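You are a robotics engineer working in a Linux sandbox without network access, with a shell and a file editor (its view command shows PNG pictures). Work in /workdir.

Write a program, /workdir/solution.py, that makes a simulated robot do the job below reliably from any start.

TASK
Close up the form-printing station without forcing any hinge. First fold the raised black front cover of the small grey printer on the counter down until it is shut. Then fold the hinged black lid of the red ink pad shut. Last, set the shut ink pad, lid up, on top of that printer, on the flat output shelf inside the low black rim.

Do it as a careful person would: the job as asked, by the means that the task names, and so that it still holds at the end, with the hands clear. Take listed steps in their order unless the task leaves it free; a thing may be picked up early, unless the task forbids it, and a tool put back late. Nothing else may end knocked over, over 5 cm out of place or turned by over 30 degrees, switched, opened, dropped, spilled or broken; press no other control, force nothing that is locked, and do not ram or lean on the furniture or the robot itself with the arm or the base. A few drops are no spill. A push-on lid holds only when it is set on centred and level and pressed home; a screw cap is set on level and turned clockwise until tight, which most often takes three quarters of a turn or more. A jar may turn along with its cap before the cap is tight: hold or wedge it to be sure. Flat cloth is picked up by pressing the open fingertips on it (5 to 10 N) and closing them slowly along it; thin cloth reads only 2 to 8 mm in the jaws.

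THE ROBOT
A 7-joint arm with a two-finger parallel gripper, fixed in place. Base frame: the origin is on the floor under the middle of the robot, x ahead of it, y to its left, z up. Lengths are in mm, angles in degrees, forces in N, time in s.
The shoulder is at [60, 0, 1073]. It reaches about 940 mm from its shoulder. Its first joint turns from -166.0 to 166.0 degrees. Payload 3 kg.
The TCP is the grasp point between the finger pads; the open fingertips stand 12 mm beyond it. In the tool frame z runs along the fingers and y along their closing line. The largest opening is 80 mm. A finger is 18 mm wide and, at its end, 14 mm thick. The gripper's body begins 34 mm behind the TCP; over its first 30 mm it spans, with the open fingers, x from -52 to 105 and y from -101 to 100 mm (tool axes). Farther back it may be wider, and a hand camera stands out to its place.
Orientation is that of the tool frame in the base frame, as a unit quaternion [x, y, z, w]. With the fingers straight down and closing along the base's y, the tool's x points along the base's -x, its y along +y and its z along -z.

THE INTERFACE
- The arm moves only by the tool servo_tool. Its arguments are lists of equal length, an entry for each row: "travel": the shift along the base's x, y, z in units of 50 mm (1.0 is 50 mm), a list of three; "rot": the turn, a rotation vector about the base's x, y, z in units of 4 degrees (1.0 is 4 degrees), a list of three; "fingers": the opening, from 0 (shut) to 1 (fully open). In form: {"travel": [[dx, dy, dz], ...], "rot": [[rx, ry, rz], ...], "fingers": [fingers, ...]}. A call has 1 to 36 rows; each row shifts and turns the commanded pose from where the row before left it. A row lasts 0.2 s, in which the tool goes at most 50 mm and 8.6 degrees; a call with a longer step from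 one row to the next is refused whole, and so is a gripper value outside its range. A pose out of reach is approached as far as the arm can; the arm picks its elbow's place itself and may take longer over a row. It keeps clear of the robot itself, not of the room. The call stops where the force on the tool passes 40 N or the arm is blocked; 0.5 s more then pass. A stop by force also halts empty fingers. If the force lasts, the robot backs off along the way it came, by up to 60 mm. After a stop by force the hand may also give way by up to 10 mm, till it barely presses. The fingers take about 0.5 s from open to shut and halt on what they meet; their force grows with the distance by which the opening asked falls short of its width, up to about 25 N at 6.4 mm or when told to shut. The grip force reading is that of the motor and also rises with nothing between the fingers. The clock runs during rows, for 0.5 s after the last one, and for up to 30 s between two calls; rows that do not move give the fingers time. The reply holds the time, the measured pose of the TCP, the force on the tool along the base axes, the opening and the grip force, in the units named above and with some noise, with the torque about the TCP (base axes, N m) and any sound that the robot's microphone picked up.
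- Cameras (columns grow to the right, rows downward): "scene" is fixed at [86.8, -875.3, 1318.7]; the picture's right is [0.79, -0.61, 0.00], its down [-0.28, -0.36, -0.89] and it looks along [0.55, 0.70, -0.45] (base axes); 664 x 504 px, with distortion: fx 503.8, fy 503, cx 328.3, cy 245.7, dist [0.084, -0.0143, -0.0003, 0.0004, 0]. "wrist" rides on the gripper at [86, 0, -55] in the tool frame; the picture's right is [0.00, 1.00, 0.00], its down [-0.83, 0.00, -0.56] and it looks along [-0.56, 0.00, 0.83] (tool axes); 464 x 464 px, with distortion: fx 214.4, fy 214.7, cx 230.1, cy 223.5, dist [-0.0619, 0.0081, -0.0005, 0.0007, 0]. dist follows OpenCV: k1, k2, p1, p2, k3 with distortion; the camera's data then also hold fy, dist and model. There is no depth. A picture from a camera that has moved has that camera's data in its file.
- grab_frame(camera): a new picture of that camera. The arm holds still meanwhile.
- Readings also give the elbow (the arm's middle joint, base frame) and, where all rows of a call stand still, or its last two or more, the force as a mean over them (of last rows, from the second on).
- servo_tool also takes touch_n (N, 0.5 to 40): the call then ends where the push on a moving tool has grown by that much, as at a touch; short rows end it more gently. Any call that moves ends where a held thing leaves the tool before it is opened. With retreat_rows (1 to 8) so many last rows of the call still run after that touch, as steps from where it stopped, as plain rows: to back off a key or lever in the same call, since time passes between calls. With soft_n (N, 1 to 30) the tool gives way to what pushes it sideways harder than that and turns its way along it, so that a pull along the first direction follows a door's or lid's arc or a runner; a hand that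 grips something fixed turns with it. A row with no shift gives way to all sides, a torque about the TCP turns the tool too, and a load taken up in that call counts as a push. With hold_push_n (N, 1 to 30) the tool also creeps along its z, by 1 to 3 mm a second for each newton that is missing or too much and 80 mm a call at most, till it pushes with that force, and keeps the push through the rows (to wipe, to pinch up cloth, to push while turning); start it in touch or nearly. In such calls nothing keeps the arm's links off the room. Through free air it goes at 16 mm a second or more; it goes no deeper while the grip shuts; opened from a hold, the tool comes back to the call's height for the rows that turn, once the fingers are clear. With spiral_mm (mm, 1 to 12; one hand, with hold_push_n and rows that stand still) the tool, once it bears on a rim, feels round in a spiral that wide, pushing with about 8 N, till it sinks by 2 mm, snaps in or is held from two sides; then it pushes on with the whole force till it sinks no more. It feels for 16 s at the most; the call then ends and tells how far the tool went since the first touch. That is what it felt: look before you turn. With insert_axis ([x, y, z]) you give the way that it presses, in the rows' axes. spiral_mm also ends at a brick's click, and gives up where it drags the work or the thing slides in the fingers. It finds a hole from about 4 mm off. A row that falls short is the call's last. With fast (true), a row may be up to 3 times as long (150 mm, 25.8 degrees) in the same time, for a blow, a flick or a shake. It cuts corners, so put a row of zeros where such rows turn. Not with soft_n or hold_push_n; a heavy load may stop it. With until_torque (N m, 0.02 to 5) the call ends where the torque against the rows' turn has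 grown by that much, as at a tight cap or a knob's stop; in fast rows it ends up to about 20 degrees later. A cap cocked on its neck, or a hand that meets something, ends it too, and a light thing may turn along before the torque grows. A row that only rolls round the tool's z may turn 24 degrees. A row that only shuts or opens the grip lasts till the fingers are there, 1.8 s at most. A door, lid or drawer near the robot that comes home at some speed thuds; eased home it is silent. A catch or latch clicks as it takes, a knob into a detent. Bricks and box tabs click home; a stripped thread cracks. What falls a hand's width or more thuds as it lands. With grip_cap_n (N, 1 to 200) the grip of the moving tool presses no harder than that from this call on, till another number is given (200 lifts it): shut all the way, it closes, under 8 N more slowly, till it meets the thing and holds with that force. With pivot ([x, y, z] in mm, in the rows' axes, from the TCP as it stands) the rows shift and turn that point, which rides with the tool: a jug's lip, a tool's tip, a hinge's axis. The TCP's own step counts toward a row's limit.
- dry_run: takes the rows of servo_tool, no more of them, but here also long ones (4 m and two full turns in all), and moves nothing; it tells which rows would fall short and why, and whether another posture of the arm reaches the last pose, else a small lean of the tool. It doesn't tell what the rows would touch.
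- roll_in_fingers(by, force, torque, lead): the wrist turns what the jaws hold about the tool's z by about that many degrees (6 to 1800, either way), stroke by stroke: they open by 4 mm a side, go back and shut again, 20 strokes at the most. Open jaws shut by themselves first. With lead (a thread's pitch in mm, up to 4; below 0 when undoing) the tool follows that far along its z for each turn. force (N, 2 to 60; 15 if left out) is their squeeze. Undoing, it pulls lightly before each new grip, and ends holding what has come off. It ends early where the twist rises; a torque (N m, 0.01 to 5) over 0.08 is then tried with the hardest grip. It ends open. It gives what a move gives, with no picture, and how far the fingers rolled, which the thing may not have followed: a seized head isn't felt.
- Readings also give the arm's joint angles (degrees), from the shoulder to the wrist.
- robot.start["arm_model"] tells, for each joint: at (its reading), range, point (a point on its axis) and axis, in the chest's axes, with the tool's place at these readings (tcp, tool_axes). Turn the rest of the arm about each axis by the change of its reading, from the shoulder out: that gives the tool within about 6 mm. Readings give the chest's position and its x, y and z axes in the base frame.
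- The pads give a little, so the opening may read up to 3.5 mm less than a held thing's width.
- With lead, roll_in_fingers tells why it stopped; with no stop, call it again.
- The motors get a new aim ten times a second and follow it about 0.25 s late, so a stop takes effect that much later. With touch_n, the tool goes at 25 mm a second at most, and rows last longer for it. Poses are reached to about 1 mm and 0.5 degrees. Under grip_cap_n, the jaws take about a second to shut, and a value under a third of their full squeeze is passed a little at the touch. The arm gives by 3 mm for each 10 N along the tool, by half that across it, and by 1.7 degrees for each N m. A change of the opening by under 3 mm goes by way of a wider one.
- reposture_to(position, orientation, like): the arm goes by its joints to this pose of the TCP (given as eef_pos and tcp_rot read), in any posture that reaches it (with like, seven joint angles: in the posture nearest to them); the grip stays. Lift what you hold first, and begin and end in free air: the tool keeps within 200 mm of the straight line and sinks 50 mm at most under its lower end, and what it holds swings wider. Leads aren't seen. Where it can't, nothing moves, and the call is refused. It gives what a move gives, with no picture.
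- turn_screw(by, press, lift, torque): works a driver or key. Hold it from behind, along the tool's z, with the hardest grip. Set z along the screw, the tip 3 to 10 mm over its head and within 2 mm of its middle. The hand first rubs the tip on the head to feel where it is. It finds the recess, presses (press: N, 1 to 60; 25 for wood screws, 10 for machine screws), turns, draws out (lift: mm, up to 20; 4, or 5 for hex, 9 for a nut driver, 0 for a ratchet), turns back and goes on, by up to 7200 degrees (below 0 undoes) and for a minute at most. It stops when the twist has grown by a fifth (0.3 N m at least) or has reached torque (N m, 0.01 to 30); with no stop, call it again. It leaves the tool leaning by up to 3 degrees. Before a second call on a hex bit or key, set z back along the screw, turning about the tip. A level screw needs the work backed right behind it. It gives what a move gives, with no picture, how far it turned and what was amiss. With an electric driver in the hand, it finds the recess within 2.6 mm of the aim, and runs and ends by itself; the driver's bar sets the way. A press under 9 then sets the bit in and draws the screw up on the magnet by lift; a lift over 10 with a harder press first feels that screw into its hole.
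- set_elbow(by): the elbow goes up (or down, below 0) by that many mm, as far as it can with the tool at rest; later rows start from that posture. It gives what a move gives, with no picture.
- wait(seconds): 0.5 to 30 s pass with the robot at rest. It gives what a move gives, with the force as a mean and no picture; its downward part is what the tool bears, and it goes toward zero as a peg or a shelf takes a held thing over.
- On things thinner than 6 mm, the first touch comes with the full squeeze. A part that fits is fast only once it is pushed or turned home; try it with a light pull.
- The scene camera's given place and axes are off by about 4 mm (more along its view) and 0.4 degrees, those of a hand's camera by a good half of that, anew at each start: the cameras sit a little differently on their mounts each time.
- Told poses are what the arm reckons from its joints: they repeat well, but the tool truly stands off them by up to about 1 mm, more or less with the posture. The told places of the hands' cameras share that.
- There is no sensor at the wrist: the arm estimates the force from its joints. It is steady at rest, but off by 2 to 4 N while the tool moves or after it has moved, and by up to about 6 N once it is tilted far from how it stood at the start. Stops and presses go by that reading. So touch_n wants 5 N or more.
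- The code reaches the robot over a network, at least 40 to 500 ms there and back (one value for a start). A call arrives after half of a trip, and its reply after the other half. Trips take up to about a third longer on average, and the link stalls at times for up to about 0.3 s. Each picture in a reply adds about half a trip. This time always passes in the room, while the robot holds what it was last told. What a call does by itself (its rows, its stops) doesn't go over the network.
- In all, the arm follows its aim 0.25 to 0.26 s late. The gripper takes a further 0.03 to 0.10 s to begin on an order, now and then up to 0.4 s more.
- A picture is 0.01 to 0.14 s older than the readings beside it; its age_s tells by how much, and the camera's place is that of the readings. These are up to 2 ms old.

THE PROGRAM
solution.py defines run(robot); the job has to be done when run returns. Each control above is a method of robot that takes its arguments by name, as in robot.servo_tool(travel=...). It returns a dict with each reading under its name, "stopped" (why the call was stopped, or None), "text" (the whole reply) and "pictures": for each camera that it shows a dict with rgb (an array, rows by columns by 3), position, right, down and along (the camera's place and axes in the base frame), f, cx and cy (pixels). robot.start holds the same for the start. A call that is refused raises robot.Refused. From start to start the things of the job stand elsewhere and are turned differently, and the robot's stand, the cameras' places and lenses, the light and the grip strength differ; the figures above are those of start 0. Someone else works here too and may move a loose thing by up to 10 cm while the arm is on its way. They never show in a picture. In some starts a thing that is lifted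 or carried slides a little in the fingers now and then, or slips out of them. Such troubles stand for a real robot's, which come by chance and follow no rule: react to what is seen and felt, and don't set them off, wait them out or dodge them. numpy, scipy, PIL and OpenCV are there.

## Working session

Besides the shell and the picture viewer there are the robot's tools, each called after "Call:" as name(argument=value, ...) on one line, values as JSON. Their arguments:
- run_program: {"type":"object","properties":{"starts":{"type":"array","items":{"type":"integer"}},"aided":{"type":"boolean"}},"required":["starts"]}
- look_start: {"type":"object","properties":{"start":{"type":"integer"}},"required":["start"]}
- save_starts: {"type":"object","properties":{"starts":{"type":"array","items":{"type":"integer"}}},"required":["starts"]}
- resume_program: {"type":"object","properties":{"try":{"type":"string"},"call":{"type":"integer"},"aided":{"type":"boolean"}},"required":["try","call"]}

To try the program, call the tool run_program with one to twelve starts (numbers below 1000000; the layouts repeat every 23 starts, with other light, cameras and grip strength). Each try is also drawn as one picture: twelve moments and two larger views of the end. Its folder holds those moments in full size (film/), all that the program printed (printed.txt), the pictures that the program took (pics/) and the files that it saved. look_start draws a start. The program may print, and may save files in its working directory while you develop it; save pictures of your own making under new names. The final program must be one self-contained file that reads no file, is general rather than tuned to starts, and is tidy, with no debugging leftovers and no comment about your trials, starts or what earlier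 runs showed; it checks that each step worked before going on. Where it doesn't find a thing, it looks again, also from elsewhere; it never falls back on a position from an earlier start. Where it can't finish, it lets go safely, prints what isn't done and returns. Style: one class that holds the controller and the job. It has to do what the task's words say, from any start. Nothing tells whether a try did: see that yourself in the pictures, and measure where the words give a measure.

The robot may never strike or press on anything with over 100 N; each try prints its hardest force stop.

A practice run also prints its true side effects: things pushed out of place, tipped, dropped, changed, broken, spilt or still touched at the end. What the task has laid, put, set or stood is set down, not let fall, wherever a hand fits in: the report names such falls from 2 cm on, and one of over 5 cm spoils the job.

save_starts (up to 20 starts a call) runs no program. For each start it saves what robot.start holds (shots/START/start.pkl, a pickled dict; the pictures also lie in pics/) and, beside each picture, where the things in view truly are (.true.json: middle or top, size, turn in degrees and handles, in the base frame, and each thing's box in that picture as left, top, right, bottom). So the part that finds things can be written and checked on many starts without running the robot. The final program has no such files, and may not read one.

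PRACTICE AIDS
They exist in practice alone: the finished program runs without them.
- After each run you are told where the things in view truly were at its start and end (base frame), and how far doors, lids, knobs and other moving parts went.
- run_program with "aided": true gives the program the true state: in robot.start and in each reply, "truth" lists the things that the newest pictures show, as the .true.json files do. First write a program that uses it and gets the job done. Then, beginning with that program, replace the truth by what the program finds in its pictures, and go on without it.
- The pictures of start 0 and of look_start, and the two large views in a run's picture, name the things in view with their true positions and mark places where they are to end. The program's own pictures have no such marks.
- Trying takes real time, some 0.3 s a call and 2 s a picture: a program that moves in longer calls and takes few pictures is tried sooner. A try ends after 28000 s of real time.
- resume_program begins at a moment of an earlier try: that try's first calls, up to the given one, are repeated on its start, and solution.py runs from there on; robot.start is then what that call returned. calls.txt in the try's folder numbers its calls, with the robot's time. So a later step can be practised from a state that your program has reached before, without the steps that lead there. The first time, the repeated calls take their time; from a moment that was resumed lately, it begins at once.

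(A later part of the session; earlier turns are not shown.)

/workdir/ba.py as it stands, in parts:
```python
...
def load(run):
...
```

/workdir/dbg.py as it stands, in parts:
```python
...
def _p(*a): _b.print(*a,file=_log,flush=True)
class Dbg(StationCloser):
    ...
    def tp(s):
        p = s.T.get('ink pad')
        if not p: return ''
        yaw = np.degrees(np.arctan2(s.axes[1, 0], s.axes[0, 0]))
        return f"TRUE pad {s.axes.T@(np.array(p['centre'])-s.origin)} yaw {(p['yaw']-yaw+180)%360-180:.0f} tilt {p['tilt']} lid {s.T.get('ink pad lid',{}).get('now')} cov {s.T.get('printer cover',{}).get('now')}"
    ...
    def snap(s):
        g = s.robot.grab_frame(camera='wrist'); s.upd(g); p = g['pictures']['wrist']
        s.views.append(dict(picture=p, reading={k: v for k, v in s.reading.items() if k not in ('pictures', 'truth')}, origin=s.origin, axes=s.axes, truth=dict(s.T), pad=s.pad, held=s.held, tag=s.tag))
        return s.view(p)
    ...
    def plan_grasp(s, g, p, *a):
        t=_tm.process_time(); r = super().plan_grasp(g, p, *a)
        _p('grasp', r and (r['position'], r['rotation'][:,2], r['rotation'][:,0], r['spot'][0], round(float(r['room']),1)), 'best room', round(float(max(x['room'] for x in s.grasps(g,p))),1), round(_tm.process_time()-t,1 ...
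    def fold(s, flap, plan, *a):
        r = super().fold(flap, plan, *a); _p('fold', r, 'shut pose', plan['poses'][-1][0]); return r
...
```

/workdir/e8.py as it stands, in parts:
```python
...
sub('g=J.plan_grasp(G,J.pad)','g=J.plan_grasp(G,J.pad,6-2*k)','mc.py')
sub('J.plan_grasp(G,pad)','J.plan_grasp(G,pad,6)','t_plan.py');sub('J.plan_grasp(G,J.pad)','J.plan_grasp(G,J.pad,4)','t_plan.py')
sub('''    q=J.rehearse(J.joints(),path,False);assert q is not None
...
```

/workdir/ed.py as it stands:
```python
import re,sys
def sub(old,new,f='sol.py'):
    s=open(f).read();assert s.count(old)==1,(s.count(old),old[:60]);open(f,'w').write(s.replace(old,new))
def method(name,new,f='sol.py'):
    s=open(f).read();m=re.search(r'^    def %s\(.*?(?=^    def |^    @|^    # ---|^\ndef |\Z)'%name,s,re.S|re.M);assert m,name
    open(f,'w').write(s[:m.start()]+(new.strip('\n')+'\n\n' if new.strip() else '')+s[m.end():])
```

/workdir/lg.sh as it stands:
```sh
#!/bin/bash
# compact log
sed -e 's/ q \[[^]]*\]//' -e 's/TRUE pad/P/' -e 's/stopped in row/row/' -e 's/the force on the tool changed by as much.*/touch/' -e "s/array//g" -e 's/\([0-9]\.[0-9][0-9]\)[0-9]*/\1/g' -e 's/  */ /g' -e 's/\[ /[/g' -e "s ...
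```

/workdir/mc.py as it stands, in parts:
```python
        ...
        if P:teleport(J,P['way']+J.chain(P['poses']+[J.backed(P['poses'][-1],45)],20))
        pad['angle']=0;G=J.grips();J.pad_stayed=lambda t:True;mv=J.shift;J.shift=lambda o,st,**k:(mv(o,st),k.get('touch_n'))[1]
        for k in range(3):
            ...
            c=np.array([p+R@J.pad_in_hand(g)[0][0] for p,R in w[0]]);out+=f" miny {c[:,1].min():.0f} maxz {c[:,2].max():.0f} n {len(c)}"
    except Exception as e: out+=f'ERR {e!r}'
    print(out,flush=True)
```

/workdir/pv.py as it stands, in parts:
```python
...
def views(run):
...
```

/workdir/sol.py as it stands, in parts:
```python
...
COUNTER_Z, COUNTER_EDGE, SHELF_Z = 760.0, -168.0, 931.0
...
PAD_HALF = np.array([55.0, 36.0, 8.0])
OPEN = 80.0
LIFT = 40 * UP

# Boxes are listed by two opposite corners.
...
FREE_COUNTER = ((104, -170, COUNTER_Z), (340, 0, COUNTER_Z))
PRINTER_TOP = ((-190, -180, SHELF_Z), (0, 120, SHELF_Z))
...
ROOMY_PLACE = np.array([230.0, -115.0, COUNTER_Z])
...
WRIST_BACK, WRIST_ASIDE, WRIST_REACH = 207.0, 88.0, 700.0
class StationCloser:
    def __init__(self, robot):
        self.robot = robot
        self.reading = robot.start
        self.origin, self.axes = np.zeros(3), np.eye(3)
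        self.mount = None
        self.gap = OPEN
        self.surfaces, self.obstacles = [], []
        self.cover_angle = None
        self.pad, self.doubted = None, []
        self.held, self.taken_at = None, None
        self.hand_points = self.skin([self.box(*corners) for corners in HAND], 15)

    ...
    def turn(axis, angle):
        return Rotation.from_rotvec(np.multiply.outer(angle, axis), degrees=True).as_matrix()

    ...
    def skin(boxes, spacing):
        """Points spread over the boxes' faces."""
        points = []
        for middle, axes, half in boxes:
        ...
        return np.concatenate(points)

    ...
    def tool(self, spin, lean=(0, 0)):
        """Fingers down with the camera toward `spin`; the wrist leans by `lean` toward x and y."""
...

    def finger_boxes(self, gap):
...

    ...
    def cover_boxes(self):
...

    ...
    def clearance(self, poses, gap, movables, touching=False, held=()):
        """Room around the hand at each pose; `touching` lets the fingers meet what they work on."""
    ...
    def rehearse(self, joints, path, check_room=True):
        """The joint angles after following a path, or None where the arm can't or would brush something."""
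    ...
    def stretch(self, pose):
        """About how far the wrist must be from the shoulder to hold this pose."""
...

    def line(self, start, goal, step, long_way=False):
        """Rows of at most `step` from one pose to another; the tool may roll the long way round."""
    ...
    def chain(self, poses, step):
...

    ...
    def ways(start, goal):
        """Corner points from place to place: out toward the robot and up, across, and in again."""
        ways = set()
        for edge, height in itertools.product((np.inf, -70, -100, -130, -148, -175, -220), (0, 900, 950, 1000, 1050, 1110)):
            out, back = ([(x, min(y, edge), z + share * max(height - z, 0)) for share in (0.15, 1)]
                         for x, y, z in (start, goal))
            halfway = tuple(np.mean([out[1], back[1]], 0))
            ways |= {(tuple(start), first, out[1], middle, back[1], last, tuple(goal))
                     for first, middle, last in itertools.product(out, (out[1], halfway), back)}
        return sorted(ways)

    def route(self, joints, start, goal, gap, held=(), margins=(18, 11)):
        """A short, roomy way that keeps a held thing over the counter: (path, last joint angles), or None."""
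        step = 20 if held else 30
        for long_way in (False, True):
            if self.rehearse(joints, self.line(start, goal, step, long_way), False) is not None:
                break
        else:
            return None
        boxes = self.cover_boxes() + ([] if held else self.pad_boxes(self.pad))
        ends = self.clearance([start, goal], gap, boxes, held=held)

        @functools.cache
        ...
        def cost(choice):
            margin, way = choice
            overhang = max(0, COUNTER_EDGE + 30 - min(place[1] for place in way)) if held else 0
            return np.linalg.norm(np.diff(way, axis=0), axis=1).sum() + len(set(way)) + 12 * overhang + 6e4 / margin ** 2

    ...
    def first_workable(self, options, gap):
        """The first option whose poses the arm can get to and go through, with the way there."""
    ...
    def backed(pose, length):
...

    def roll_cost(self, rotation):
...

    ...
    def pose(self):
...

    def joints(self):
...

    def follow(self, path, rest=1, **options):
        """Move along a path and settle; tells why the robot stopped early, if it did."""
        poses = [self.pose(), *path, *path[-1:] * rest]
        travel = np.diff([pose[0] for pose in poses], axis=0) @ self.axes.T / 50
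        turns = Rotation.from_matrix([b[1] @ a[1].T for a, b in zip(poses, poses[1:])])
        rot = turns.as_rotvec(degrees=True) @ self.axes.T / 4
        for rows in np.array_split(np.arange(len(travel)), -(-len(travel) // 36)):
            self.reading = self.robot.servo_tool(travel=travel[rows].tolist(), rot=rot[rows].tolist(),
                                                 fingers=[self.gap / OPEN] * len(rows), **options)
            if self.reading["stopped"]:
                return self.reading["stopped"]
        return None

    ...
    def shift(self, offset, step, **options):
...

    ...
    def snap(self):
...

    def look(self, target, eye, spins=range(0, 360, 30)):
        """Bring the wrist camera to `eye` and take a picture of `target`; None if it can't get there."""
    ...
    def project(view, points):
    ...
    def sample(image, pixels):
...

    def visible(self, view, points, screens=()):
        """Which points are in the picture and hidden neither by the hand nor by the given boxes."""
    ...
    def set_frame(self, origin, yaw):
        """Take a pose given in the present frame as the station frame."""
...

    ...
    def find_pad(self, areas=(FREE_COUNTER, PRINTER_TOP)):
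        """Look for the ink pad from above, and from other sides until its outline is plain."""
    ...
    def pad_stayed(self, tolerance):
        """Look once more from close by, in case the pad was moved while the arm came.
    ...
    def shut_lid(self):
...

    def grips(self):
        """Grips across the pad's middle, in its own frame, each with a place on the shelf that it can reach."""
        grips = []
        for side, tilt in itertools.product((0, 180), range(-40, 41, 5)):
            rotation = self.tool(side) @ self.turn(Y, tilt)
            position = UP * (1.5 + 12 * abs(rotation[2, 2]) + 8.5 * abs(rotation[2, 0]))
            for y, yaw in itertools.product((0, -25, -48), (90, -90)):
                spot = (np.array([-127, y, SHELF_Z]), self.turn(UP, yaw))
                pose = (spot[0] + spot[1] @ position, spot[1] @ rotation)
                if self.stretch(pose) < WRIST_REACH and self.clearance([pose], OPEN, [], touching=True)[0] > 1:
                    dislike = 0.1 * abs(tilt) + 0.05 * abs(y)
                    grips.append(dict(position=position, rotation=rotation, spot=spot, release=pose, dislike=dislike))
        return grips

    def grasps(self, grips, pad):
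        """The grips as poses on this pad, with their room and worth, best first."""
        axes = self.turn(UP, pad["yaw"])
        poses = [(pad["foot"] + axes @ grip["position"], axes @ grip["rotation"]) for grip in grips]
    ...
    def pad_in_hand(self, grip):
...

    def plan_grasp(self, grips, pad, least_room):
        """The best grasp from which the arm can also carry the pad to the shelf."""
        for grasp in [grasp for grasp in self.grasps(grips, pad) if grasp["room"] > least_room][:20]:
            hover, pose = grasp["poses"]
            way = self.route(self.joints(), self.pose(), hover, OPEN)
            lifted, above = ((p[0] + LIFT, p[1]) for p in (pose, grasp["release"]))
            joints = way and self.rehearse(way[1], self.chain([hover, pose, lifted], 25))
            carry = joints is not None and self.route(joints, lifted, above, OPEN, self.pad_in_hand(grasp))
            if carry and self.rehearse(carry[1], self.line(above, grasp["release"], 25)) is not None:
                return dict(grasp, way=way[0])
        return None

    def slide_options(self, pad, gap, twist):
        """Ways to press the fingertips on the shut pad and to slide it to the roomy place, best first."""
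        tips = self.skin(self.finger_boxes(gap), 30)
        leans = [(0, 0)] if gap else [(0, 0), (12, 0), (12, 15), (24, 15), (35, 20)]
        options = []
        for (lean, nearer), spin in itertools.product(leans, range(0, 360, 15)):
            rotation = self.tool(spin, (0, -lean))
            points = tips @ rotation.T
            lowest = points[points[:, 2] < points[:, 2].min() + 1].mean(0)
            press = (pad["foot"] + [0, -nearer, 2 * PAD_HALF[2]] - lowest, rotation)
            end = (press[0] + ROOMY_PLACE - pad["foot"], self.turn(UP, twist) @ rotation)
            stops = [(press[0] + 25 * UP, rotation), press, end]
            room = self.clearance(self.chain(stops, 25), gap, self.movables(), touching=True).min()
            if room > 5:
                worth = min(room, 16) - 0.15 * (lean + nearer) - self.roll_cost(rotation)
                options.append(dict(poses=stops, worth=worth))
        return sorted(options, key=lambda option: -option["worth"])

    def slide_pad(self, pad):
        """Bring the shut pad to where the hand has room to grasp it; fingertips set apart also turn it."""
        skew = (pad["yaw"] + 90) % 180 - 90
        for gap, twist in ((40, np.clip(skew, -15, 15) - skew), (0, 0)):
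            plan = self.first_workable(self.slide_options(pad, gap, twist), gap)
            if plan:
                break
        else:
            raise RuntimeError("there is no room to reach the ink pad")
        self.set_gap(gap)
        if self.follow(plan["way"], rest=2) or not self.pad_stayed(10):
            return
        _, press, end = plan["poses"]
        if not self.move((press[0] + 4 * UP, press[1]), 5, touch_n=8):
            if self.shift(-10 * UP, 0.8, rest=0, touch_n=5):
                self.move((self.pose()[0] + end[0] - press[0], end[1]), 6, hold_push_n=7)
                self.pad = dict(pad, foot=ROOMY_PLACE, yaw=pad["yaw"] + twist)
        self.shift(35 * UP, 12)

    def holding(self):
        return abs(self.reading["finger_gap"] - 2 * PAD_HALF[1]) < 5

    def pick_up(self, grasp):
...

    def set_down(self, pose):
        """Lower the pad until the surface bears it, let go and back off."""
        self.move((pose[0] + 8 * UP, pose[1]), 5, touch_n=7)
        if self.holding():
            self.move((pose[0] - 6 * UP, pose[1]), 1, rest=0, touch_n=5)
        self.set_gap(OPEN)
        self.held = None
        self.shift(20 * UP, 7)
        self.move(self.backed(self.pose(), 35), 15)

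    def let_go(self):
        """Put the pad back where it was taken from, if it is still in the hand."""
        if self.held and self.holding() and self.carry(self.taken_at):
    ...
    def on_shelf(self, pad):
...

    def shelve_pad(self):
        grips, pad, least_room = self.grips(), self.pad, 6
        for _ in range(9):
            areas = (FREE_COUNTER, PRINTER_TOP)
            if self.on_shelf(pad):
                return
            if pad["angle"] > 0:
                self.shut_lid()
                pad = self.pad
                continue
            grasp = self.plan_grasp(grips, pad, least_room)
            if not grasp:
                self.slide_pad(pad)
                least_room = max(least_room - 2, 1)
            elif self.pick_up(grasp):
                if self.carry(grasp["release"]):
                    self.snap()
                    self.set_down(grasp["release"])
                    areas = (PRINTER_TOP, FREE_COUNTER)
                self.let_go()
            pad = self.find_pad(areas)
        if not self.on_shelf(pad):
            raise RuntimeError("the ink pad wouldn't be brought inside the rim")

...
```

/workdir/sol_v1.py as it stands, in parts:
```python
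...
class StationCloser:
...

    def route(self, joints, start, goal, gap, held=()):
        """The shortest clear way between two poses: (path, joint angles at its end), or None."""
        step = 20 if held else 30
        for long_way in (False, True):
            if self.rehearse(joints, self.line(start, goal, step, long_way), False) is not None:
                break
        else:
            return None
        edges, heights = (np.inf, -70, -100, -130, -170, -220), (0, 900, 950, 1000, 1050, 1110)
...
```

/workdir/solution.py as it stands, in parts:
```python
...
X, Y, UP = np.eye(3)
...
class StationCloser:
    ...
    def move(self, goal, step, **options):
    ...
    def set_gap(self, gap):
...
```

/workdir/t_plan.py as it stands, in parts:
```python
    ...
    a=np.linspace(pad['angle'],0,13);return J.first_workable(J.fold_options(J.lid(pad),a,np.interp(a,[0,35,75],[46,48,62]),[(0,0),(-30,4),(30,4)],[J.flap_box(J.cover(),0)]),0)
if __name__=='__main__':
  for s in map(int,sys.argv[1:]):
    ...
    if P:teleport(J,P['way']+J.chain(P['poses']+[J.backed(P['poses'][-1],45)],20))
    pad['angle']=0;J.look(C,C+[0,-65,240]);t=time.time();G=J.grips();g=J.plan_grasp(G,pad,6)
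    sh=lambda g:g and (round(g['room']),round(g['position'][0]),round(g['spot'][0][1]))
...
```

View /workdir/v/held.png

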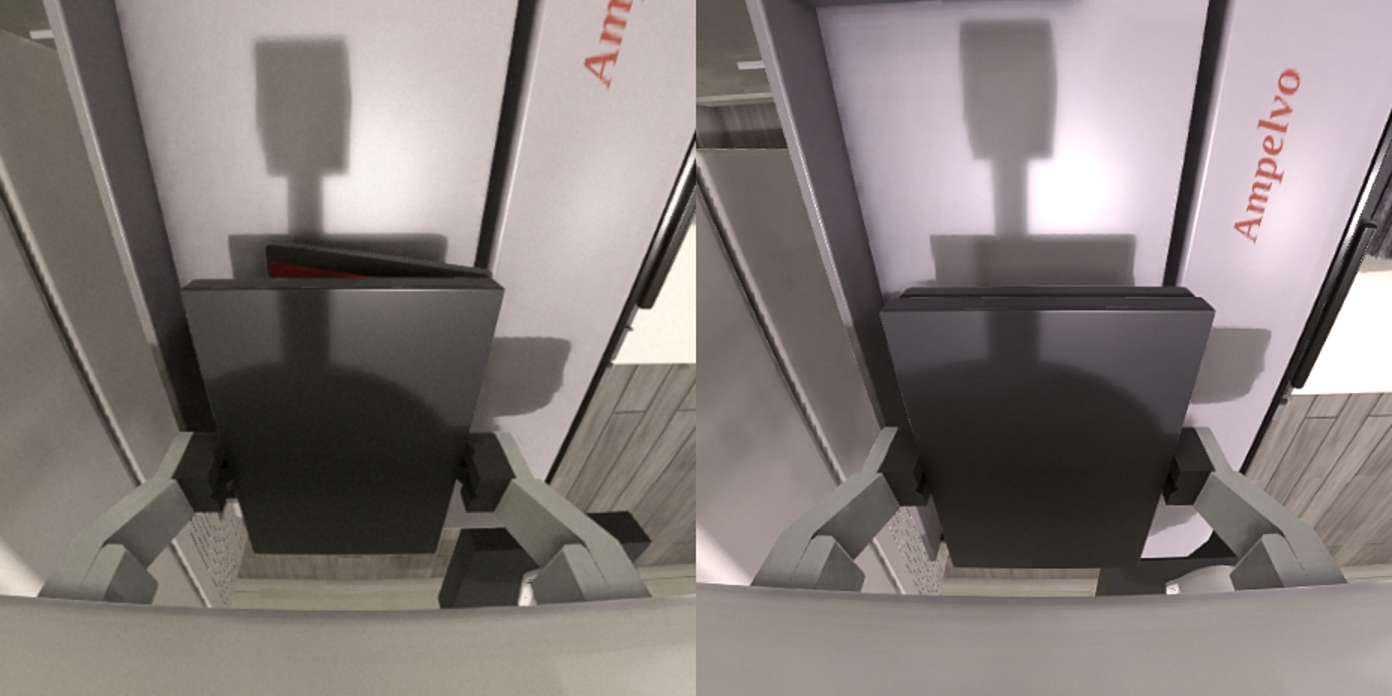

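```bash
cd /workdir && cat runs/014_start27/solution.py | tail -n 40; grep -E "^frame" runs/015_start6/log.txt; ./lg.sh 015_start6 250| sed -n '/117.4/,/129.1/p'
```

```text
def run(robot):
    for i in range(16):
        r=robot.servo_tool(travel=[[0,0,8/50]],rot=[[0,0,0]],fingers=[0])
        t=[t for t in r['truth'] if t['name']=='ink pad']
        print(r['time'],r['eef_pos'],r['finger_gap'],r['finger_force'],[(x['centre'],x['tilt'],x['yaw']) for x in t],r['stopped'])
        if r['stopped']:break
frame [692.  326.9   0. ] -89.27 mount [ 85.9   0.5 -52.3] ('TRUE pivot', array([  3.7,  57.9, 921. ]), -90.0)
frame [750.6 326.4   0. ] -89.81 mount [ 85.9   0.5 -52.3] ('TRUE pivot', array([  2.4,  -0.6, 921. ]), -90.0)
 t117.4 n1 at [232.3 -119.9 774.8] F [0.5 -1. 0.3] gap 71.8 P [233. -119.3 766. ] yaw -120 tilt 0 lid -0.0 cov -0.0 
 t119.2 n5 at [232.1 -120. 814.3] F [-0.2 -0.4 -2. ] gap 71.8 P [233. -119.3 802. ] yaw -120 tilt 0 lid 0.1 cov -0.0 
 t129.1 n40 at [-126.2 -48.6 986.8] F [1. -0.4 -1.8] gap 71.8 P [-120.8 -47.2 953. ] yaw -90 tilt 29 lid 28.4 cov -0.0 
```

```bash
cd /workdir && cp runs/015_start6/start.pkl st6.pkl && cat sol.py > solution.py && cat >> solution.py <<'E'
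import pickle
np.set_printoptions(precision=1, suppress=True, linewidth=220, legacy='1.25')
class R2:
    def __init__(s,r,st): s.r=r;s.start=st
    def __getattr__(s,k): return getattr(s.r,k)
def run(robot):
    J=StationCloser(R2(robot,pickle.load(open('/workdir/st6.pkl','rb'))));J.reading=robot.start
    J.set_frame(np.array([750.6,326.4,0]),-89.81);J.cover_angle=0;J.gap=0
    p,R=J.pose()
    g=min(J.grips(),key=lambda g:np.linalg.norm(g['rotation'][2]-R[2])+abs(g['spot'][0][1]+48)+(g['release'][1][1,0]<0))
    held=J.pad_in_hand(g)
    path=J.line((p,R),(p+LIFT,R),10)
    q=J.rehearse(J.joints(),path,False)
    path+=J.route(q,path[-1],(g['release'][0]+LIFT,g['release'][1]),80,held,(18,11,5))[0]
    for i in range(0,len(path),3):
        J.follow(path[i:i+3],rest=0)
        t={x['name']:x for x in J.reading['truth']}
        P=t.get('ink pad');L=t.get('ink pad lid')
        print(J.reading['time'],J.pose()[0],J.reading['finger_gap'],J.reading['finger_force'],P and (J.axes.T@(np.array(P['centre'])-J.origin)-J.pose()[0],P['tilt']),L and (J.axes.T@(np.array(L['centre'])-J.origin)-J.pose()[0],L['now']))
E
```

```text
(no output)
```

Call:
resume_program(try="015_start6", call=45, aided=true)

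```text
start 6: the program ran to its end; ended at 138 s after 16 calls; force stops 0; side effects: ink pad lid is still touched; picture: runs/016_start6/film.png
truly, at the start (base frame, mm): printer cover middle [752.0, 270.0, 937.0], turned to 80.0 degrees (shut 0.0, open 135.0); ink pad lid middle [625.0, 19.0, 802.0], turned to 105.1 degrees (shut 0.0, open 178.0); ink pad middle [628.0, 71.0, 766.0], turned 177.0 degrees; printer output shelf top [750.0, 460.0, 931.0], turned -90.0 degrees; printer power switch middle [586.0, 235.0, 789.0], turned to -12.0 degrees (shut -12.0, open 12.0); paper guide middle [674.0, 242.0, 813.0], slid to 0.0 (shut 0.0, open 34.0); top sheet of the pile middle [877.0, 36.0, 1030.0], its own corners [[765.0, 171.0, 1005.0], [757.0, -90.0, 1056.0], [988.0, -98.0, 1058.0], [997.0, 166.0, 1027.0]], 100% lying open; wad of forms middle [869.0, 37.0, 1014.0], turned -90.0 degrees; fish skin crisp middle [625.0, -20.0, 798.0], turned -153.0 degrees; fish skin crisp middle [656.0, -4.0, 797.0], turned -155.0 degrees; fish skin crisp middle [643.0, -19.0, 790.0], turned -162.0 degrees; fish skin crisp middle [656.0, -35.0, 802.0], turned -172.0 degrees; wad of forms middle [886.0, 37.0, 999.0], turned -90.0 degrees; fish skin crisp middle [605.0, -31.0, 781.0], turned -141.0 degrees; fish skin crisp middle [628.0, -41.0, 789.0], turned -172.0 degrees; wad of forms middle [882.0, 39.0, 986.0], turned -90.0 degrees
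truly, at the end (base frame, mm): printer cover middle [752.0, 298.0, 871.0], turned to -0.0 degrees (shut 0.0, open 135.0); ink pad lid middle [703.0, 452.0, 977.0], turned to 27.3 degrees (shut 0.0, open 178.0); ink pad middle [703.0, 447.0, 953.0], turned 180.0 degrees; printer output shelf top [750.0, 460.0, 931.0], turned -90.0 degrees; form printer middle [763.0, 361.0, 857.0], turned -90.0 degrees; print key middle [930.0, 480.0, 932.0], slid to -0.0 (shut 0.0, open 2.0); paper guide middle [674.0, 243.0, 813.0], slid to 0.0 (shut 0.0, open 34.0); printer power switch middle [586.0, 235.0, 789.0], turned to -12.0 degrees (shut -12.0, open 12.0); form printer plug middle [994.0, 565.0, 1060.0], turned -90.0 degrees; form printer cord middle [969.0, 562.0, 859.0]; wad of forms middle [869.0, 37.0, 1014.0], turned -90.0 degrees; copier lid middle [584.0, 880.0, 1005.0], turned to -0.0 degrees (shut 0.0, open 80.0); wad of forms middle [872.0, 46.0, 944.0], turned -90.0 degrees
truly, parts that move: printer cover turns from 0 (shut) to 135 (open) degrees: 80 at the start, -0 to 80 on the way, -0 at the end; ink pad lid turns from 0 (shut) to 178 (open) degrees: 105.1 at the start, -0 to 105.1 on the way, 27.3 at the end; printer power switch turns from -12 (shut) to 12 (open) degrees: -12 at the start, -12 to -12 on the way, -12 at the end; paper guide slides from 0 (shut) to 34 (open) mm: 0 at the start, 0 to 0 on the way, 0 at the end; print key slides from 0 (shut) to 2 (open) mm: -0 at the start, -0 to -0 on the way, -0 at the end; copy key slides from 0 (shut) to 2 (open) mm: -0 at the start, -0 to -0 on the way, -0 at the end; copier lid turns from 0 (shut) to 80 (open) degrees: -0 at the start, -0 to -0 on the way, -0 at the end
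119.0 [ 232.1 -119.8  798. ] 71.8 26.5 (array([  0.9,   0.4, -12. ]), 0) (array([ 0.9,  0.4, -4. ]), 0.1)
120.3 [ 232.3 -129.6  821.8] 71.8 26.8 (array([  0.7,   0.2, -11.8]), 0) (array([ 0.7,  0.2, -3.8]), 0.1)
121.5 [ 232.4 -147.5  834.9] 71.8 26.5 (array([  0.5,   1.1, -11.9]), 0) (array([ 0.5,  1.1, -3.9]), 0.1)
122.8 [ 232.3 -148.3  873.6] 71.8 26.6 (array([  0.6,   0.9, -12.6]), 0) (array([ 0.6,  0.9, -3.6]), 0.1)
124.0 [ 231.7 -148.2  911.7] 71.8 26.8 (array([  0.2,   0.8, -12.7]), 0) (array([ 0.2,  0.8, -4.7]), 0.1)
125.3 [ 232.5 -147.6  949.6] 71.8 27.0 (array([  0.4,   0.2, -11.6]), 0) (array([ 0.4,  0.2, -3.6]), 0.1)
126.5 [ 193.8 -147.6  954. ] 71.8 26.9 (array([  1.1,   0.4, -12. ]), 1) (array([ 1.1,  0.4, -4. ]), 0.1)
128.0 [ 137.8 -148.5  959.9] 71.8 26.7 (array([  1.1,   0.4, -11.9]), 0) (array([ 1.1,  0.4, -3.9]), 0.1)
129.2 [  81.8 -148.   964.7] 71.8 26.9 (array([  0.1,   1.1, -11.7]), 1) (array([ 0.1,  1.1, -3.7]), 0.1)
130.6 [  24.1 -147.6  970.9] 71.8 27.0 (array([  0.8,   0.9, -12.9]), 1) (array([ 0.8,  0.9, -3.9]), 0.1)
131.8 [ -32.6 -148.7  975.1] 71.8 26.5 (array([  0.5,   1.2, -12.1]), 0) (array([ 0.5,  1.2, -4.1]), 0.1)
133.1 [ -89.5 -148.4  982.1] 71.8 26.9 (array([  0.4,   1.1, -12.1]), 0) (array([ 0.4,  1.1, -4.1]), 0.1)
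134.3 [-126.7 -147.7  985.2] 71.8 26.2 (array([  2.6,   0.5, -25.2]), 16) (array([ 0.6,  0.5, -7.2]), 16.1)
135.6 [-126.9 -110.5  986.1] 71.8 26.8 (array([  2.9,   1.3, -26.1]), 17) (array([ 0.9,  1.3, -8.1]), 16.9)
136.8 [-127.2  -73.   984.5] 71.8 26.3 (array([  2.4,   0.8, -25.5]), 16) (array([ 0.4,  0.8, -7.5]), 15.7)
138.1 [-126.4  -48.2  984.7] 71.8 26.3 (array([  5.6,   1. , -31.7]), 27) (array([ 0.6,  1. , -7.7]), 27.3)
```

```bash
cd /workdir && python - <<'E'
import re,glob
for f in sorted(glob.glob('runs/0*/log.txt')):
    out=[]
    for l in open(f):
        m=re.search(r' at \[([^\]]*)\].*gap ([\d.]+) .*TRUE pad \[([^\]]*)\] yaw \S+ tilt (\S+) lid (\S+)',l)
        if m and 68<float(m[2])<75:
            a=[float(x) for x in m[1].split()];p=[float(x) for x in m[3].split()]
            out.append(f"{a[2]:.0f}:{p[2]-a[2]:.0f}"+(f"/t{m[4]}" if int(m[4])>1 else ''))
    if out:print(f.split('/')[1],' '.join(out))
E
```

```text
009_start0 776:-10 776:-10 816:-10 987:-10 955:-10 947:-10
009_start12 776:-10 816:-10 816:-11 783:-10 776:-10 776:-10 815:-9 986:-10 955:-10 947:-10
009_start2 777:-11 816:-10 988:-11 955:-11 948:-11
010_start1 776:-10 816:-11 988:-11 955:-11 947:-10
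010_start12 776:-10 815:-10 986:-10 954:-10 947:-10
010_start15 776:-10 816:-11 987:-11 955:-11 948:-11
010_start5 777:-11 816:-11 987:-12 955:-12 949:-12
010_start6 775:-9 815:-9 986:-10 954:-9 946:-9
012_start27 776:-10 816:-10
012_start3 776:-10 816:-10 987:-10 955:-10 947:-10
012_start30 776:-10 817:-11 987:-10 955:-10 947:-10
012_start31 776:-10 817:-10 988:-10 956:-10 947:-10
012_start32 775:-9 816:-10 985:-9 956:-10 946:-9
012_start33 775:-9 815:-9 986:-9 954:-10 946:-9
012_start34 776:-10 816:-10 986:-10 955:-10 946:-10
012_start36 776:-10 816:-11/t2 988:-11/t2 954:-11/t2 948:-11
015_start10 774:-8 814:-8 986:-8 953:-8 945:-8
015_start6 775:-9 814:-12 987:-34/t29 953:-16 953:-16
```

```bash
cd /workdir && python - <<'E'
s=open('solution.py').read()
i=s.index("    for i in range(0,len(path),3):")
s=s[:i]+'''    def rep(tag=''):
        t={x['name']:x for x in J.reading['truth']}
        P=t.get('ink pad');L=t.get('ink pad lid')
        print(tag,J.reading['time'],J.pose()[0].round(),J.reading['finger_gap'],L and ((J.axes.T@(np.array(L['centre'])-J.origin)-J.pose()[0])[2].round(1),L['now']))
    def go(path,n):
        for i in range(0,len(path),n):
            J.follow(path[i:i+n],rest=0);rep()
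    go(path[:5],5)
    J.move((p+8*UP,R),5);J.move((p-6*UP,R),1,rest=0,touch_n=5);J.set_gap(80);J.move((p,R),2);J.set_gap(0);rep('regrip')
    go(path[:5],5);go(path[5:],8);go(path[5:][::-1],8);go(path[5:],8)
'''
open('solution.py','w').write(s)
E
```

```text
(no output)
```

Call:
resume_program(try="015_start6", call=45, aided=true)

```text
start 6: the program ran to its end; ended at 169 s after 25 calls; force stops 0; side effects: ink pad tipped; ink pad was dropped, not set down; picture: runs/017_start6/film.png
truly, at the start (base frame, mm): printer cover middle [752.0, 270.0, 937.0], turned to 80.0 degrees (shut 0.0, open 135.0); ink pad lid middle [625.0, 19.0, 802.0], turned to 105.1 degrees (shut 0.0, open 178.0); ink pad middle [628.0, 71.0, 766.0], turned 177.0 degrees; printer output shelf top [750.0, 460.0, 931.0], turned -90.0 degrees; printer power switch middle [586.0, 235.0, 789.0], turned to -12.0 degrees (shut -12.0, open 12.0); paper guide middle [674.0, 242.0, 813.0], slid to 0.0 (shut 0.0, open 34.0); top sheet of the pile middle [877.0, 36.0, 1030.0], its own corners [[765.0, 171.0, 1005.0], [757.0, -90.0, 1056.0], [988.0, -98.0, 1058.0], [997.0, 166.0, 1027.0]], 100% lying open; wad of forms middle [869.0, 37.0, 1014.0], turned -90.0 degrees; fish skin crisp middle [625.0, -20.0, 798.0], turned -153.0 degrees; fish skin crisp middle [656.0, -4.0, 797.0], turned -155.0 degrees; fish skin crisp middle [643.0, -19.0, 790.0], turned -162.0 degrees; fish skin crisp middle [656.0, -35.0, 802.0], turned -172.0 degrees; wad of forms middle [886.0, 37.0, 999.0], turned -90.0 degrees; fish skin crisp middle [605.0, -31.0, 781.0], turned -141.0 degrees; fish skin crisp middle [628.0, -41.0, 789.0], turned -172.0 degrees; wad of forms middle [882.0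, 39.0, 986.0], turned -90.0 degrees
truly, at the end (base frame, mm): printer cover middle [752.0, 298.0, 871.0], turned to -0.0 degrees (shut 0.0, open 135.0); ink pad lid middle [414.0, 126.0, 552.0], turned to -0.0 degrees (shut 0.0, open 178.0); ink pad middle [414.0, 126.0, 560.0], turned 70.0 degrees; printer output shelf top [750.0, 460.0, 931.0], turned -90.0 degrees; form printer middle [763.0, 361.0, 857.0], turned -90.0 degrees; print key middle [930.0, 480.0, 932.0], slid to -0.0 (shut 0.0, open 2.0); paper guide middle [674.0, 243.0, 813.0], slid to 0.0 (shut 0.0, open 34.0); form printer plug middle [994.0, 565.0, 1060.0], turned -90.0 degrees; form printer cord middle [969.0, 562.0, 859.0]; printer power switch middle [586.0, 235.0, 789.0], turned to -12.0 degrees (shut -12.0, open 12.0); wad of forms middle [869.0, 37.0, 1014.0], turned -90.0 degrees; copier lid middle [584.0, 880.0, 1005.0], turned to -0.0 degrees (shut 0.0, open 80.0); wad of forms middle [872.0, 46.0, 944.0], turned -90.0 degrees
truly, parts that move: printer cover turns from 0 (shut) to 135 (open) degrees: 80 at the start, -0 to 80 on the way, -0 at the end; ink pad lid turns from 0 (shut) to 178 (open) degrees: 105.1 at the start, -0 to 105.1 on the way, -0 at the end; printer power switch turns from -12 (shut) to 12 (open) degrees: -12 at the start, -12 to -12 on the way, -12 at the end; paper guide slides from 0 (shut) to 34 (open) mm: 0 at the start, 0 to 0 on the way, 0 at the end; print key slides from 0 (shut) to 2 (open) mm: -0 at the start, -0 to -0 on the way, -0 at the end; copy key slides from 0 (shut) to 2 (open) mm: -0 at the start, -0 to -0 on the way, -0 at the end; copier lid turns from 0 (shut) to 80 (open) degrees: -0 at the start, -0 to -0 on the way, -0 at the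 end
 119.5 [ 232. -120.  814.] 71.8 (-0.5, 0.0)
regrip 128.7 [ 232. -120.  775.] 71.8 (-0.8, 0.1)
 130.4 [ 232. -120.  814.] 71.8 (-1.1, 0.1)
 132.7 [ 232. -148.  886.] 71.8 (-0.3, 0.1)
 135.4 [ 194. -148.  955.] 0.0 (-402.6, -0.0)
 137.7 [  43. -148.  969.] 0.0 (-416.8, -0.0)
 140.0 [-108. -148.  984.] 0.0 (-431.6, -0.0)
 142.3 [-127.  -73.  985.] 0.0 (-433.2, -0.0)
 143.6 [-127.  -48.  986.] 0.0 (-433.7, -0.0)
 145.8 [-127. -123.  985.] 0.0 (-433.2, -0.0)
 148.1 [ -32. -148.  975.] 0.0 (-423.2, -0.0)
 150.4 [ 119. -148.  961.] 0.0 (-408.9, -0.0)
 152.8 [ 232. -147.  937.] 0.0 (-385.5, -0.0)
 155.0 [ 233. -148.  834.] 0.0 (-282.5, -0.0)
 156.3 [ 232. -130.  821.] 0.0 (-269.1, -0.0)
 158.5 [ 232. -147.  886.] 0.0 (-333.9, -0.0)
 160.8 [ 194. -148.  954.] 0.0 (-402.3, -0.0)
 163.1 [  43. -148.  969.] 0.0 (-416.8, -0.0)
 165.4 [-107. -149.  983.] 0.0 (-431.5, -0.0)
 167.6 [-127.  -73.  985.] 0.0 (-433.4, -0.0)
 168.9 [-127.  -47.  985.] 0.0 (-433.4, -0.0)
```

```bash
cd /workdir && export OMP_NUM_THREADS=1 OPENBLAS_NUM_THREADS=1 && python - <<'E'
from ed import *
sub("LIFT = 40 * UP\n","# The pad is turned at the first height above a surface; from the second, a dangling tray touches nothing.\nLIFT, HIGH_LIFT = 40 * UP, 90 * UP\n")
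sub("(np.inf, -70, -100, -130, -148, -175, -220), (0, 900, 950, 1000, 1050, 1110)):","(np.inf, -70, -100, -115, -130, -148, -175, -220),\n                                              (0, 900, 950, 1000, 1050, 1110)):")
sub('''    def route(self, joints, start, goal, gap, held=(), margins=(18, 11)):''','''    def route(self, joints, start, goal, gap, held=()):''')
sub("        step = 20 if held else 30\n","        step, margins = 30, (10, 5) if held else (18, 11)\n")
sub("overhang = max(0, COUNTER_EDGE + 30 - min(place[1] for place in way)) if held else 0","overhang = max(0, COUNTER_EDGE + 70 - min(place[1] for place in way[1:-1])) if held else 0")
method('grips','''
    def grips(self):
        """Grips across the pad's middle, in its own frame, each with a place on the shelf that it can reach.

        Those are liked best that keep the hand upright and out of the paper stack's way.
        """
        grips = []
        for side, tilt in itertools.product((0, 180), range(-40, 41, 5)):
            rotation = self.tool(side) @ self.turn(Y, tilt)
            position = UP * (1 + 12 * abs(rotation[2, 2]) + 8.5 * abs(rotation[2, 0]))
            for y, yaw in itertools.product((0, -25, -48), (90, -90)):
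                release = (np.array([-127, y, SHELF_Z]) + position, self.turn(UP, yaw) @ rotation)
                if self.stretch(release) < WRIST_REACH and self.clearance([release], OPEN, [], touching=True)[0] > 1:
                    dislike = 0.1 * abs(tilt) + 0.04 * abs(y) + 0.06 * max((self.hand_points @ release[1][1]).max(), 55)
                    grips.append(dict(position=position, rotation=rotation, release=release, dislike=dislike))
        return grips
''')
method('plan_grasp','''
    def plan_carry(self, joints, start, goal, held):
        """Rows that lift the pad, turn it while it is low, raise it well inside the counter's edge and bring it over."""
        above = (goal[0] + HIGH_LIFT, goal[1])
        stops = [(start[0] + HIGH_LIFT, start[1]), above]
        if start[0][2] < SHELF_Z:
            for y in range(-95, -150, -5):
                shaft = [(np.array([ROOMY_PLACE[0], y, z]), goal[1]) for z in (start[0][2] + LIFT[2], above[0][2])]
                if self.clearance(self.line(*shaft, 20), OPEN, [], held=held).min() > 10:
                    break
            stops = [(start[0] + LIFT, start[1]), *shaft, above]
        path = self.line(start, stops[0], 12) + stops[:1]
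        joints = self.rehearse(joints, path)
        for first, last in zip(stops, stops[1:]):
            way = joints is not None and self.route(joints, first, last, OPEN, held)
            if not way:
                return None
            path, joints = path + way[0], way[1]
        return path if self.rehearse(joints, self.line(above, goal, 25)) is not None else None

    def plan_grasp(self, grips, pad, least_room):
        """The best grasp from which the arm can also carry the pad to the shelf."""
        for grasp in [grasp for grasp in self.grasps(grips, pad) if grasp["room"] > least_room][:30]:
            hover, pose = grasp["poses"]
            way = self.route(self.joints(), self.pose(), hover, OPEN)
            joints = way and self.rehearse(way[1], self.line(hover, pose, 25))
            carry = joints is not None and self.plan_carry(joints, pose, grasp["release"], self.pad_in_hand(grasp))
            if carry:
                return dict(grasp, way=way[0], carry=carry)
        return None
''')
method('slide_options','''
    def slide_options(self, pad, goal, gap):
        """Ways to press the fingertips on the shut pad and to slide it to the goal, best first."""
        tips = self.skin(self.finger_boxes(gap), 30)
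        leans = [(0, 0)] if gap else [(0, 0), (12, 0), (12, 15), (24, 15), (35, 20)]
        spins = [pad["yaw"] - 90, pad["yaw"] + 90] if gap else range(0, 360, 15)
        options = []
        for (lean, nearer), spin in itertools.product(leans, spins):
            rotation = self.tool(spin, (0, -lean))
            points = tips @ rotation.T
            lowest = points[points[:, 2] < points[:, 2].min() + 1].mean(0)
            press = (pad["foot"] + [0, -nearer, 2 * PAD_HALF[2]] - lowest, rotation)
            end = (press[0] + goal["foot"] - pad["foot"], self.turn(UP, goal["yaw"] - pad["yaw"]) @ rotation)
            stops = [(press[0] + 25 * UP, rotation), press, end]
            room = self.clearance(self.chain(stops, 25), gap, self.cover_boxes(), touching=True).min()
            if room > 3:
                worth = min(room, 16) - 0.15 * (lean + nearer) - self.roll_cost(rotation)
                options.append(dict(poses=stops, worth=worth))
        return sorted(options, key=lambda option: -option["worth"])
''')
method('slide_pad','''
    def slide_pad(self, pad):
        """Slide the shut pad to where the hand has room to grasp it; fingertips set apart also turn it."""
        foot, yaw = (ROOMY_PLACE, 0) if pad["foot"][2] < SHELF_Z else (np.array([-105, -40, SHELF_Z]), 90)
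        skew = (pad["yaw"] - yaw + 90) % 180 - 90
        for gap, twist in ((70, np.clip(skew, -10, 10) - skew), (0, 0)):
            goal = dict(pad, foot=foot, yaw=pad["yaw"] + twist)
            plan = self.first_workable(self.slide_options(pad, goal, gap), gap)
            if plan:
                break
        else:
            raise RuntimeError("there is no room to reach the ink pad")
        self.set_gap(gap)
        if self.follow(plan["way"], rest=2) or not self.pad_stayed(6 if gap else 10):
            return
        _, press, end = plan["poses"]
        if not self.move((press[0] + 4 * UP, press[1]), 5, touch_n=8):
            if self.shift(-10 * UP, 0.8, rest=0, touch_n=5):
                self.move((self.pose()[0] + end[0] - press[0], end[1]), 6, hold_push_n=7)
                self.pad = goal
        self.shift(35 * UP, 12)
''')
method('pick_up','''
    def take(self, grasp):
        """Bring the open fingers down on both sides of the pad and shut them; true if they hold it."""
        self.set_gap(OPEN)
        pad = not self.follow(grasp["way"], rest=2) and self.pad_stayed(8)
        if not pad:
            return False
        axes = self.turn(UP, pad["yaw"])
        pose = (pad["foot"] + axes @ grasp["position"], axes @ grasp["rotation"])
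        self.move(self.backed(pose, 26), 10)
        self.move(pose, 3, touch_n=7)
        if self.pose()[0][2] - pose[0][2] < 3:
            self.set_gap(0)
            if self.holding():
                self.pad = None
                return True
            self.set_gap(OPEN)
        self.move(self.backed(self.pose(), 45), 12)
        return False
''')
method('carry','''
    def carry(self, path):
        """Carry the pad along a path, and back along it if the arm is stopped; true if the pad arrives."""
        start = self.pose()
        if not self.follow(path, rest=2) or not self.holding():
            return self.holding()
        reached = np.argmin([np.linalg.norm(row[0] - self.pose()[0]) for row in path])
        self.follow([row for row in path[reached::-1] if row[0][2] > start[0][2] + 15] or [start])
        self.set_down(start)
        return False

    def dangling_hinge(self, grip):
        """If the pad has slid so far that its tray dangles from the held lid: the way to its hinge, else None."""
        view = self.snap()
        position, rotation = self.pose()
        axes = rotation @ grip["rotation"].T
        lid = (position - axes @ grip["position"] + 4 * UP, axes, PAD_HALF * [1, 1, 0.5])
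        reds = []
        for side, angle in itertools.product((1, -1), (45, 60, 75, 85)):
            tray = axes @ self.turn(UP, 90 - 90 * side) @ self.turn(X, angle)
            felt = [lid[0] + 37 * side * axes[:, 1] + tray @ [x, y, 0] - 4 * UP
                    for x in np.linspace(-46, 46, 24) for y in np.linspace(-64, -16, 9)]
            felt = np.array(felt)[self.visible(view, np.array(felt), [lid])]
            reds.append((self.sample(view["red"], self.project(view, felt)).sum() / max(len(felt), 10), side))
        red, side = max(reds)
        return side * axes[:, 1] if red > 0.1 else None

    def fold_tray(self, pose, hinge):
        """Rest the dangling tray's edge on the printer and swing the lid down over it."""
        start = pose[0] + 56 * X * (hinge @ X < 0)
        self.move((start + HIGH_LIFT, pose[1]), 10)
        if self.move((start + LIFT, pose[1]), 1.5, rest=0, touch_n=5):
            touch = self.pose()[0]
            self.follow([(touch + 73 * (np.sin(angle) * hinge - (1 - np.cos(angle)) * UP), pose[1])
                         for angle in np.radians(range(5, 55, 5))])
        self.shift((pose[0][2] + 22 - self.pose()[0][2]) * UP, 4, touch_n=7)
''')
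method('set_down','''
    def set_down(self, pose):
        """Lower the pad until the surface bears it, let go and back off; true if it didn't slip out first."""
        self.move((pose[0] + 14 * UP, pose[1]), 5, touch_n=7)
        if self.holding():
            self.move((pose[0] - 6 * UP, pose[1]), 1, rest=0, touch_n=5)
        gently = self.holding() or self.pose()[0][2] < pose[0][2] + 15
        self.set_gap(OPEN)
        self.shift(20 * UP, 7)
        self.move(self.backed(self.pose(), 35), 15)
        return gently
''')
method('let_go','')
method('shelve_pad','''
    def shelve_pad(self):
        grips, least_room, set_gently = self.grips(), 8, False
        for _ in range(12):
            if self.pad["angle"] > 0:
                self.shut_lid()
            if set_gently and self.on_shelf(self.pad):
                return
            grasp = self.plan_grasp(grips, self.pad, least_room)
            if not grasp:
                self.slide_pad(self.pad)
                least_room = max(least_room - 2, 1)
            elif self.take(grasp):
                set_gently = False
                if self.carry(grasp["carry"]):
                    hinge = self.dangling_hinge(grasp)
                    if hinge is not None:
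                        self.fold_tray(grasp["release"], hinge)
                    set_gently = self.set_down(grasp["release"])
            self.find_pad()
        raise RuntimeError("the ink pad wouldn't be brought inside the rim")
''')
sub("                self.let_go()\n","")
sub("        self.held, self.taken_at = None, None\n","")
E
grep -n "find_pad\|held" sol.py
```

```text
148:    def clearance(self, poses, gap, movables, touching=False, held=()):
152:        fingers = positions + self.skin([*self.finger_boxes(gap), *held], 24) @ rotations
228:    def route(self, joints, start, goal, gap, held=()):
229:        """A short, roomy way that keeps a held thing over the counter: (path, last joint angles), or None."""
230:        step, margins = 30, (10, 5) if held else (18, 11)
236:        boxes = self.cover_boxes() + ([] if held else self.pad_boxes(self.pad))
237:        ends = self.clearance([start, goal], gap, boxes, held=held)
246:            room = self.clearance(rows, gap, boxes, held=held) + 2
252:            overhang = max(0, COUNTER_EDGE + 70 - min(place[1] for place in way[1:-1])) if held else 0
591:    def find_pad(self, areas=(FREE_COUNTER, PRINTER_TOP)):
610:        The look is held to less where it has raised a false alarm about the same place before.
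699:            pad = self.find_pad()
743:    def plan_carry(self, joints, start, goal, held):
750:                if self.clearance(self.line(*shaft, 20), OPEN, [], held=held).min() > 10:
756:            way = joints is not None and self.route(joints, first, last, OPEN, held)
846:        """If the pad has slid so far that its tray dangles from the held lid: the way to its hinge, else None."""
904:            self.find_pad()
```

```bash
cd /workdir && export OMP_NUM_THREADS=1 OPENBLAS_NUM_THREADS=1 && python - <<'E'
from ed import *
method('carry','''
    def carry(self, path):
        """Carry the pad along a path, and put it back if the arm is stopped; true if the pad arrives."""
        start = self.pose()
        if self.follow(path, rest=2) and self.holding():
            reached = np.argmin([np.linalg.norm(row[0] - self.pose()[0]) for row in path])
            self.follow(path[reached::-1])
            self.set_down(start)
        return self.holding()
''')
sub("path = self.line(start, stops[0], 12) + stops[:1]","path = self.line((start[0] + 15 * UP, start[1]), stops[0], 12) + stops[:1]")
sub("gently = self.holding() or self.pose()[0][2] < pose[0][2] + 15","gently = self.holding() or self.pose()[0][2] < pose[0][2] + 10")
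sub("poses = [self.pose(), *path, *path[-1:] * rest]","poses = [self.pose(), *self.line(self.pose(), path[0], 40), *path[1:], *path[-1:] * rest]")
sub('''    def find_pad(self, areas=(FREE_COUNTER, PRINTER_TOP)):
        """Look for the ink pad from above, and from other sides until its outline is plain."""
''','''    def find_pad(self):
        """Look for the ink pad from above, and from other sides until its outline is plain."""
        areas = (FREE_COUNTER, PRINTER_TOP) if self.pose()[0][0] > 0 else (PRINTER_TOP, FREE_COUNTER)
''')
sub("held=s.held, ","held=s.holding(), ",'dbg.py')
sub("r['spot'][0], round","r['release'][0], r['release'][1][:,0], round",'dbg.py')
sub("    def fold(s, flap","    def dangling_hinge(s, g):\n        r = super().dangling_hinge(g); s.views[-1]['tag']='dangle'; s.views[-1]['grip']=g; _p('dangling', r, s.tp()); return r\n    def fold(s, flap",'dbg.py')
s=open('t_plan.py').read();i=s.index("    pad['angle']=0;J.look")
open('t_plan.py','w').write(s[:i]+'''    pad['angle']=0;J.pad_stayed=lambda t:True;mv=J.shift;J.shift=lambda o,st,**k:(mv(o,st),k.get('touch_n'))[1]
    print(grasping(J),flush=True)
''')
sub("if __name__=='__main__':",'''def grasping(J):
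    G=J.grips();out='';t=time.time()
    for k in range(4):
        J.look(C,C+[0,-65,240]) or print('NOLOOK');g=J.plan_grasp(G,J.pad,8-2*k)
        if g:break
        J.slide_pad(J.pad);out+=f"slid{J.gap} "
    out+=f"grasp {g and round(g['room'])}"
    if g:
        c=np.array([p for p,R in g['carry']]);R=g['release'][1]
        out+=f" rel y{g['release'][0][1]:.0f} cam{R[1,0]:.1f} tilt{R[1,2]:.2f} lowy {c[c[:,2]<830,1].min():.0f} highy {c[c[:,2]>830,1].min():.0f} maxz {c[:,2].max():.0f} n {len(c)} t{time.time()-t:.1f}"
    return out
if __name__=='__main__':''','t_plan.py')
s=open('mc.py').read();i=s.index("        pad['angle']=0;G=");j=s.index("    except Exception")
open('mc.py','w').write(s[:i]+"        pad['angle']=0;J.pad_stayed=lambda t:True;mv=J.shift;J.shift=lambda o,st,**k:(mv(o,st),k.get('touch_n'))[1]\n        out+=grasping(J)\n"+s[j:])
E
(python t_plan.py 0 1 2 3 4 5 6 7 8 9 10 11 > a.txt 2>&1 & python t_plan.py 12 13 14 15 16 17 18 19 20 21 22 > b.txt 2>&1; wait); cat a.txt b.txt | sed -E 's/True cov.*, [0-9]+\) //'
```

```text
0 [216.4 -79.2] -46 slid0 grasp 12 rel y0 cam-1.0 tilt0.00 lowy -115 highy -95 maxz 1050 n 43 t1.0
1 [ 226. -109.] 10 grasp 15 rel y-48 cam0.9 tilt0.50 lowy -110 highy -110 maxz 1037 n 42 t0.3
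2 [201. -87.] -67 slid0 slid70 grasp 5 rel y-48 cam0.8 tilt0.57 lowy -115 highy -100 maxz 1050 n 49 t1.0
3 [230.5 -90.5] 168 slid70 grasp 14 rel y-25 cam0.9 tilt0.42 lowy -148 highy -148 maxz 1036 n 87 t0.6
4 [ 202.9 -105.4] -66 slid0 slid70 grasp 18 rel y0 cam0.9 tilt0.34 lowy -148 highy -125 maxz 1036 n 80 t0.9
5 [ 227.  -125.2] 174 grasp 16 rel y-25 cam0.9 tilt0.50 lowy -125 highy -110 maxz 1037 n 46 t0.4
6 [ 253. -122.] -93 slid70 grasp 19 rel y0 cam0.9 tilt0.34 lowy -125 highy -125 maxz 1036 n 45 t5.6
7 [229.1 -77.8] -56 slid0 grasp 8 rel y0 cam1.0 tilt0.17 lowy -135 highy -135 maxz 1035 n 54 t1.0
8 [232. -76.] 91 slid0 slid70 grasp 14 rel y0 cam0.9 tilt0.42 lowy -148 highy -148 maxz 1036 n 88 t0.8
9 [223.4 -97.6] 116 slid0 slid70 grasp 14 rel y-25 cam0.9 tilt0.42 lowy -148 highy -148 maxz 1036 n 87 t0.7
10 [220. -88.] 106 slid0 slid70 grasp 14 rel y-25 cam-1.0 tilt-0.09 lowy -115 highy -100 maxz 1050 n 47 t0.8
11 [212.1 -94.8] 167 slid0 grasp 13 rel y-25 cam0.9 tilt0.42 lowy -115 highy -148 maxz 1036 n 85 t0.5
12 [221. -94.] 1 slid0 grasp 19 rel y0 cam1.0 tilt0.26 lowy -130 highy -220 maxz 1050 n 64 t4.0
13 [ 202. -110.] -79 slid0 slid70 grasp 14 rel y-25 cam-1.0 tilt-0.09 lowy -115 highy -100 maxz 1050 n 47 t1.2
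14 [222.7 -87. ] 155 slid0 grasp 14 rel y-48 cam0.9 tilt0.34 lowy -125 highy -130 maxz 1036 n 83 t7.6
15 [229.8 -57.3] 164 slid0 grasp 13 rel y-25 cam0.9 tilt0.42 lowy -115 highy -148 maxz 1036 n 85 t1.0
16 [220.6 -90.5] -172 slid0 grasp 13 rel y0 cam0.8 tilt0.57 lowy -115 highy -100 maxz 1050 n 48 t0.8
17 [ 198. -126.] -1 grasp 23 rel y0 cam0.8 tilt0.57 lowy -175 highy -175 maxz 1050 n 106 t1.2
18 [212.8 -91.2] 85 slid0 slid70 grasp 13 rel y0 cam0.8 tilt0.57 lowy -115 highy -100 maxz 1050 n 48 t0.7
19 [190.9 -91.9] -109 slid0 slid70 grasp 13 rel y0 cam0.8 tilt0.57 lowy -115 highy -100 maxz 1050 n 48 t0.6
20 [ 214.3 -116.7] 63 slid70 grasp 13 rel y0 cam0.8 tilt0.57 lowy -115 highy -100 maxz 1050 n 48 t0.3
21 [ 204. -128.] -180 grasp 23 rel y0 cam0.8 tilt0.57 lowy -128 highy -115 maxz 1050 n 96 t0.5
22 [ 214. -123.] 160 grasp 23 rel y0 cam-1.0 tilt0.00 lowy -123 highy -95 maxz 1050 n 45 t0.2
```

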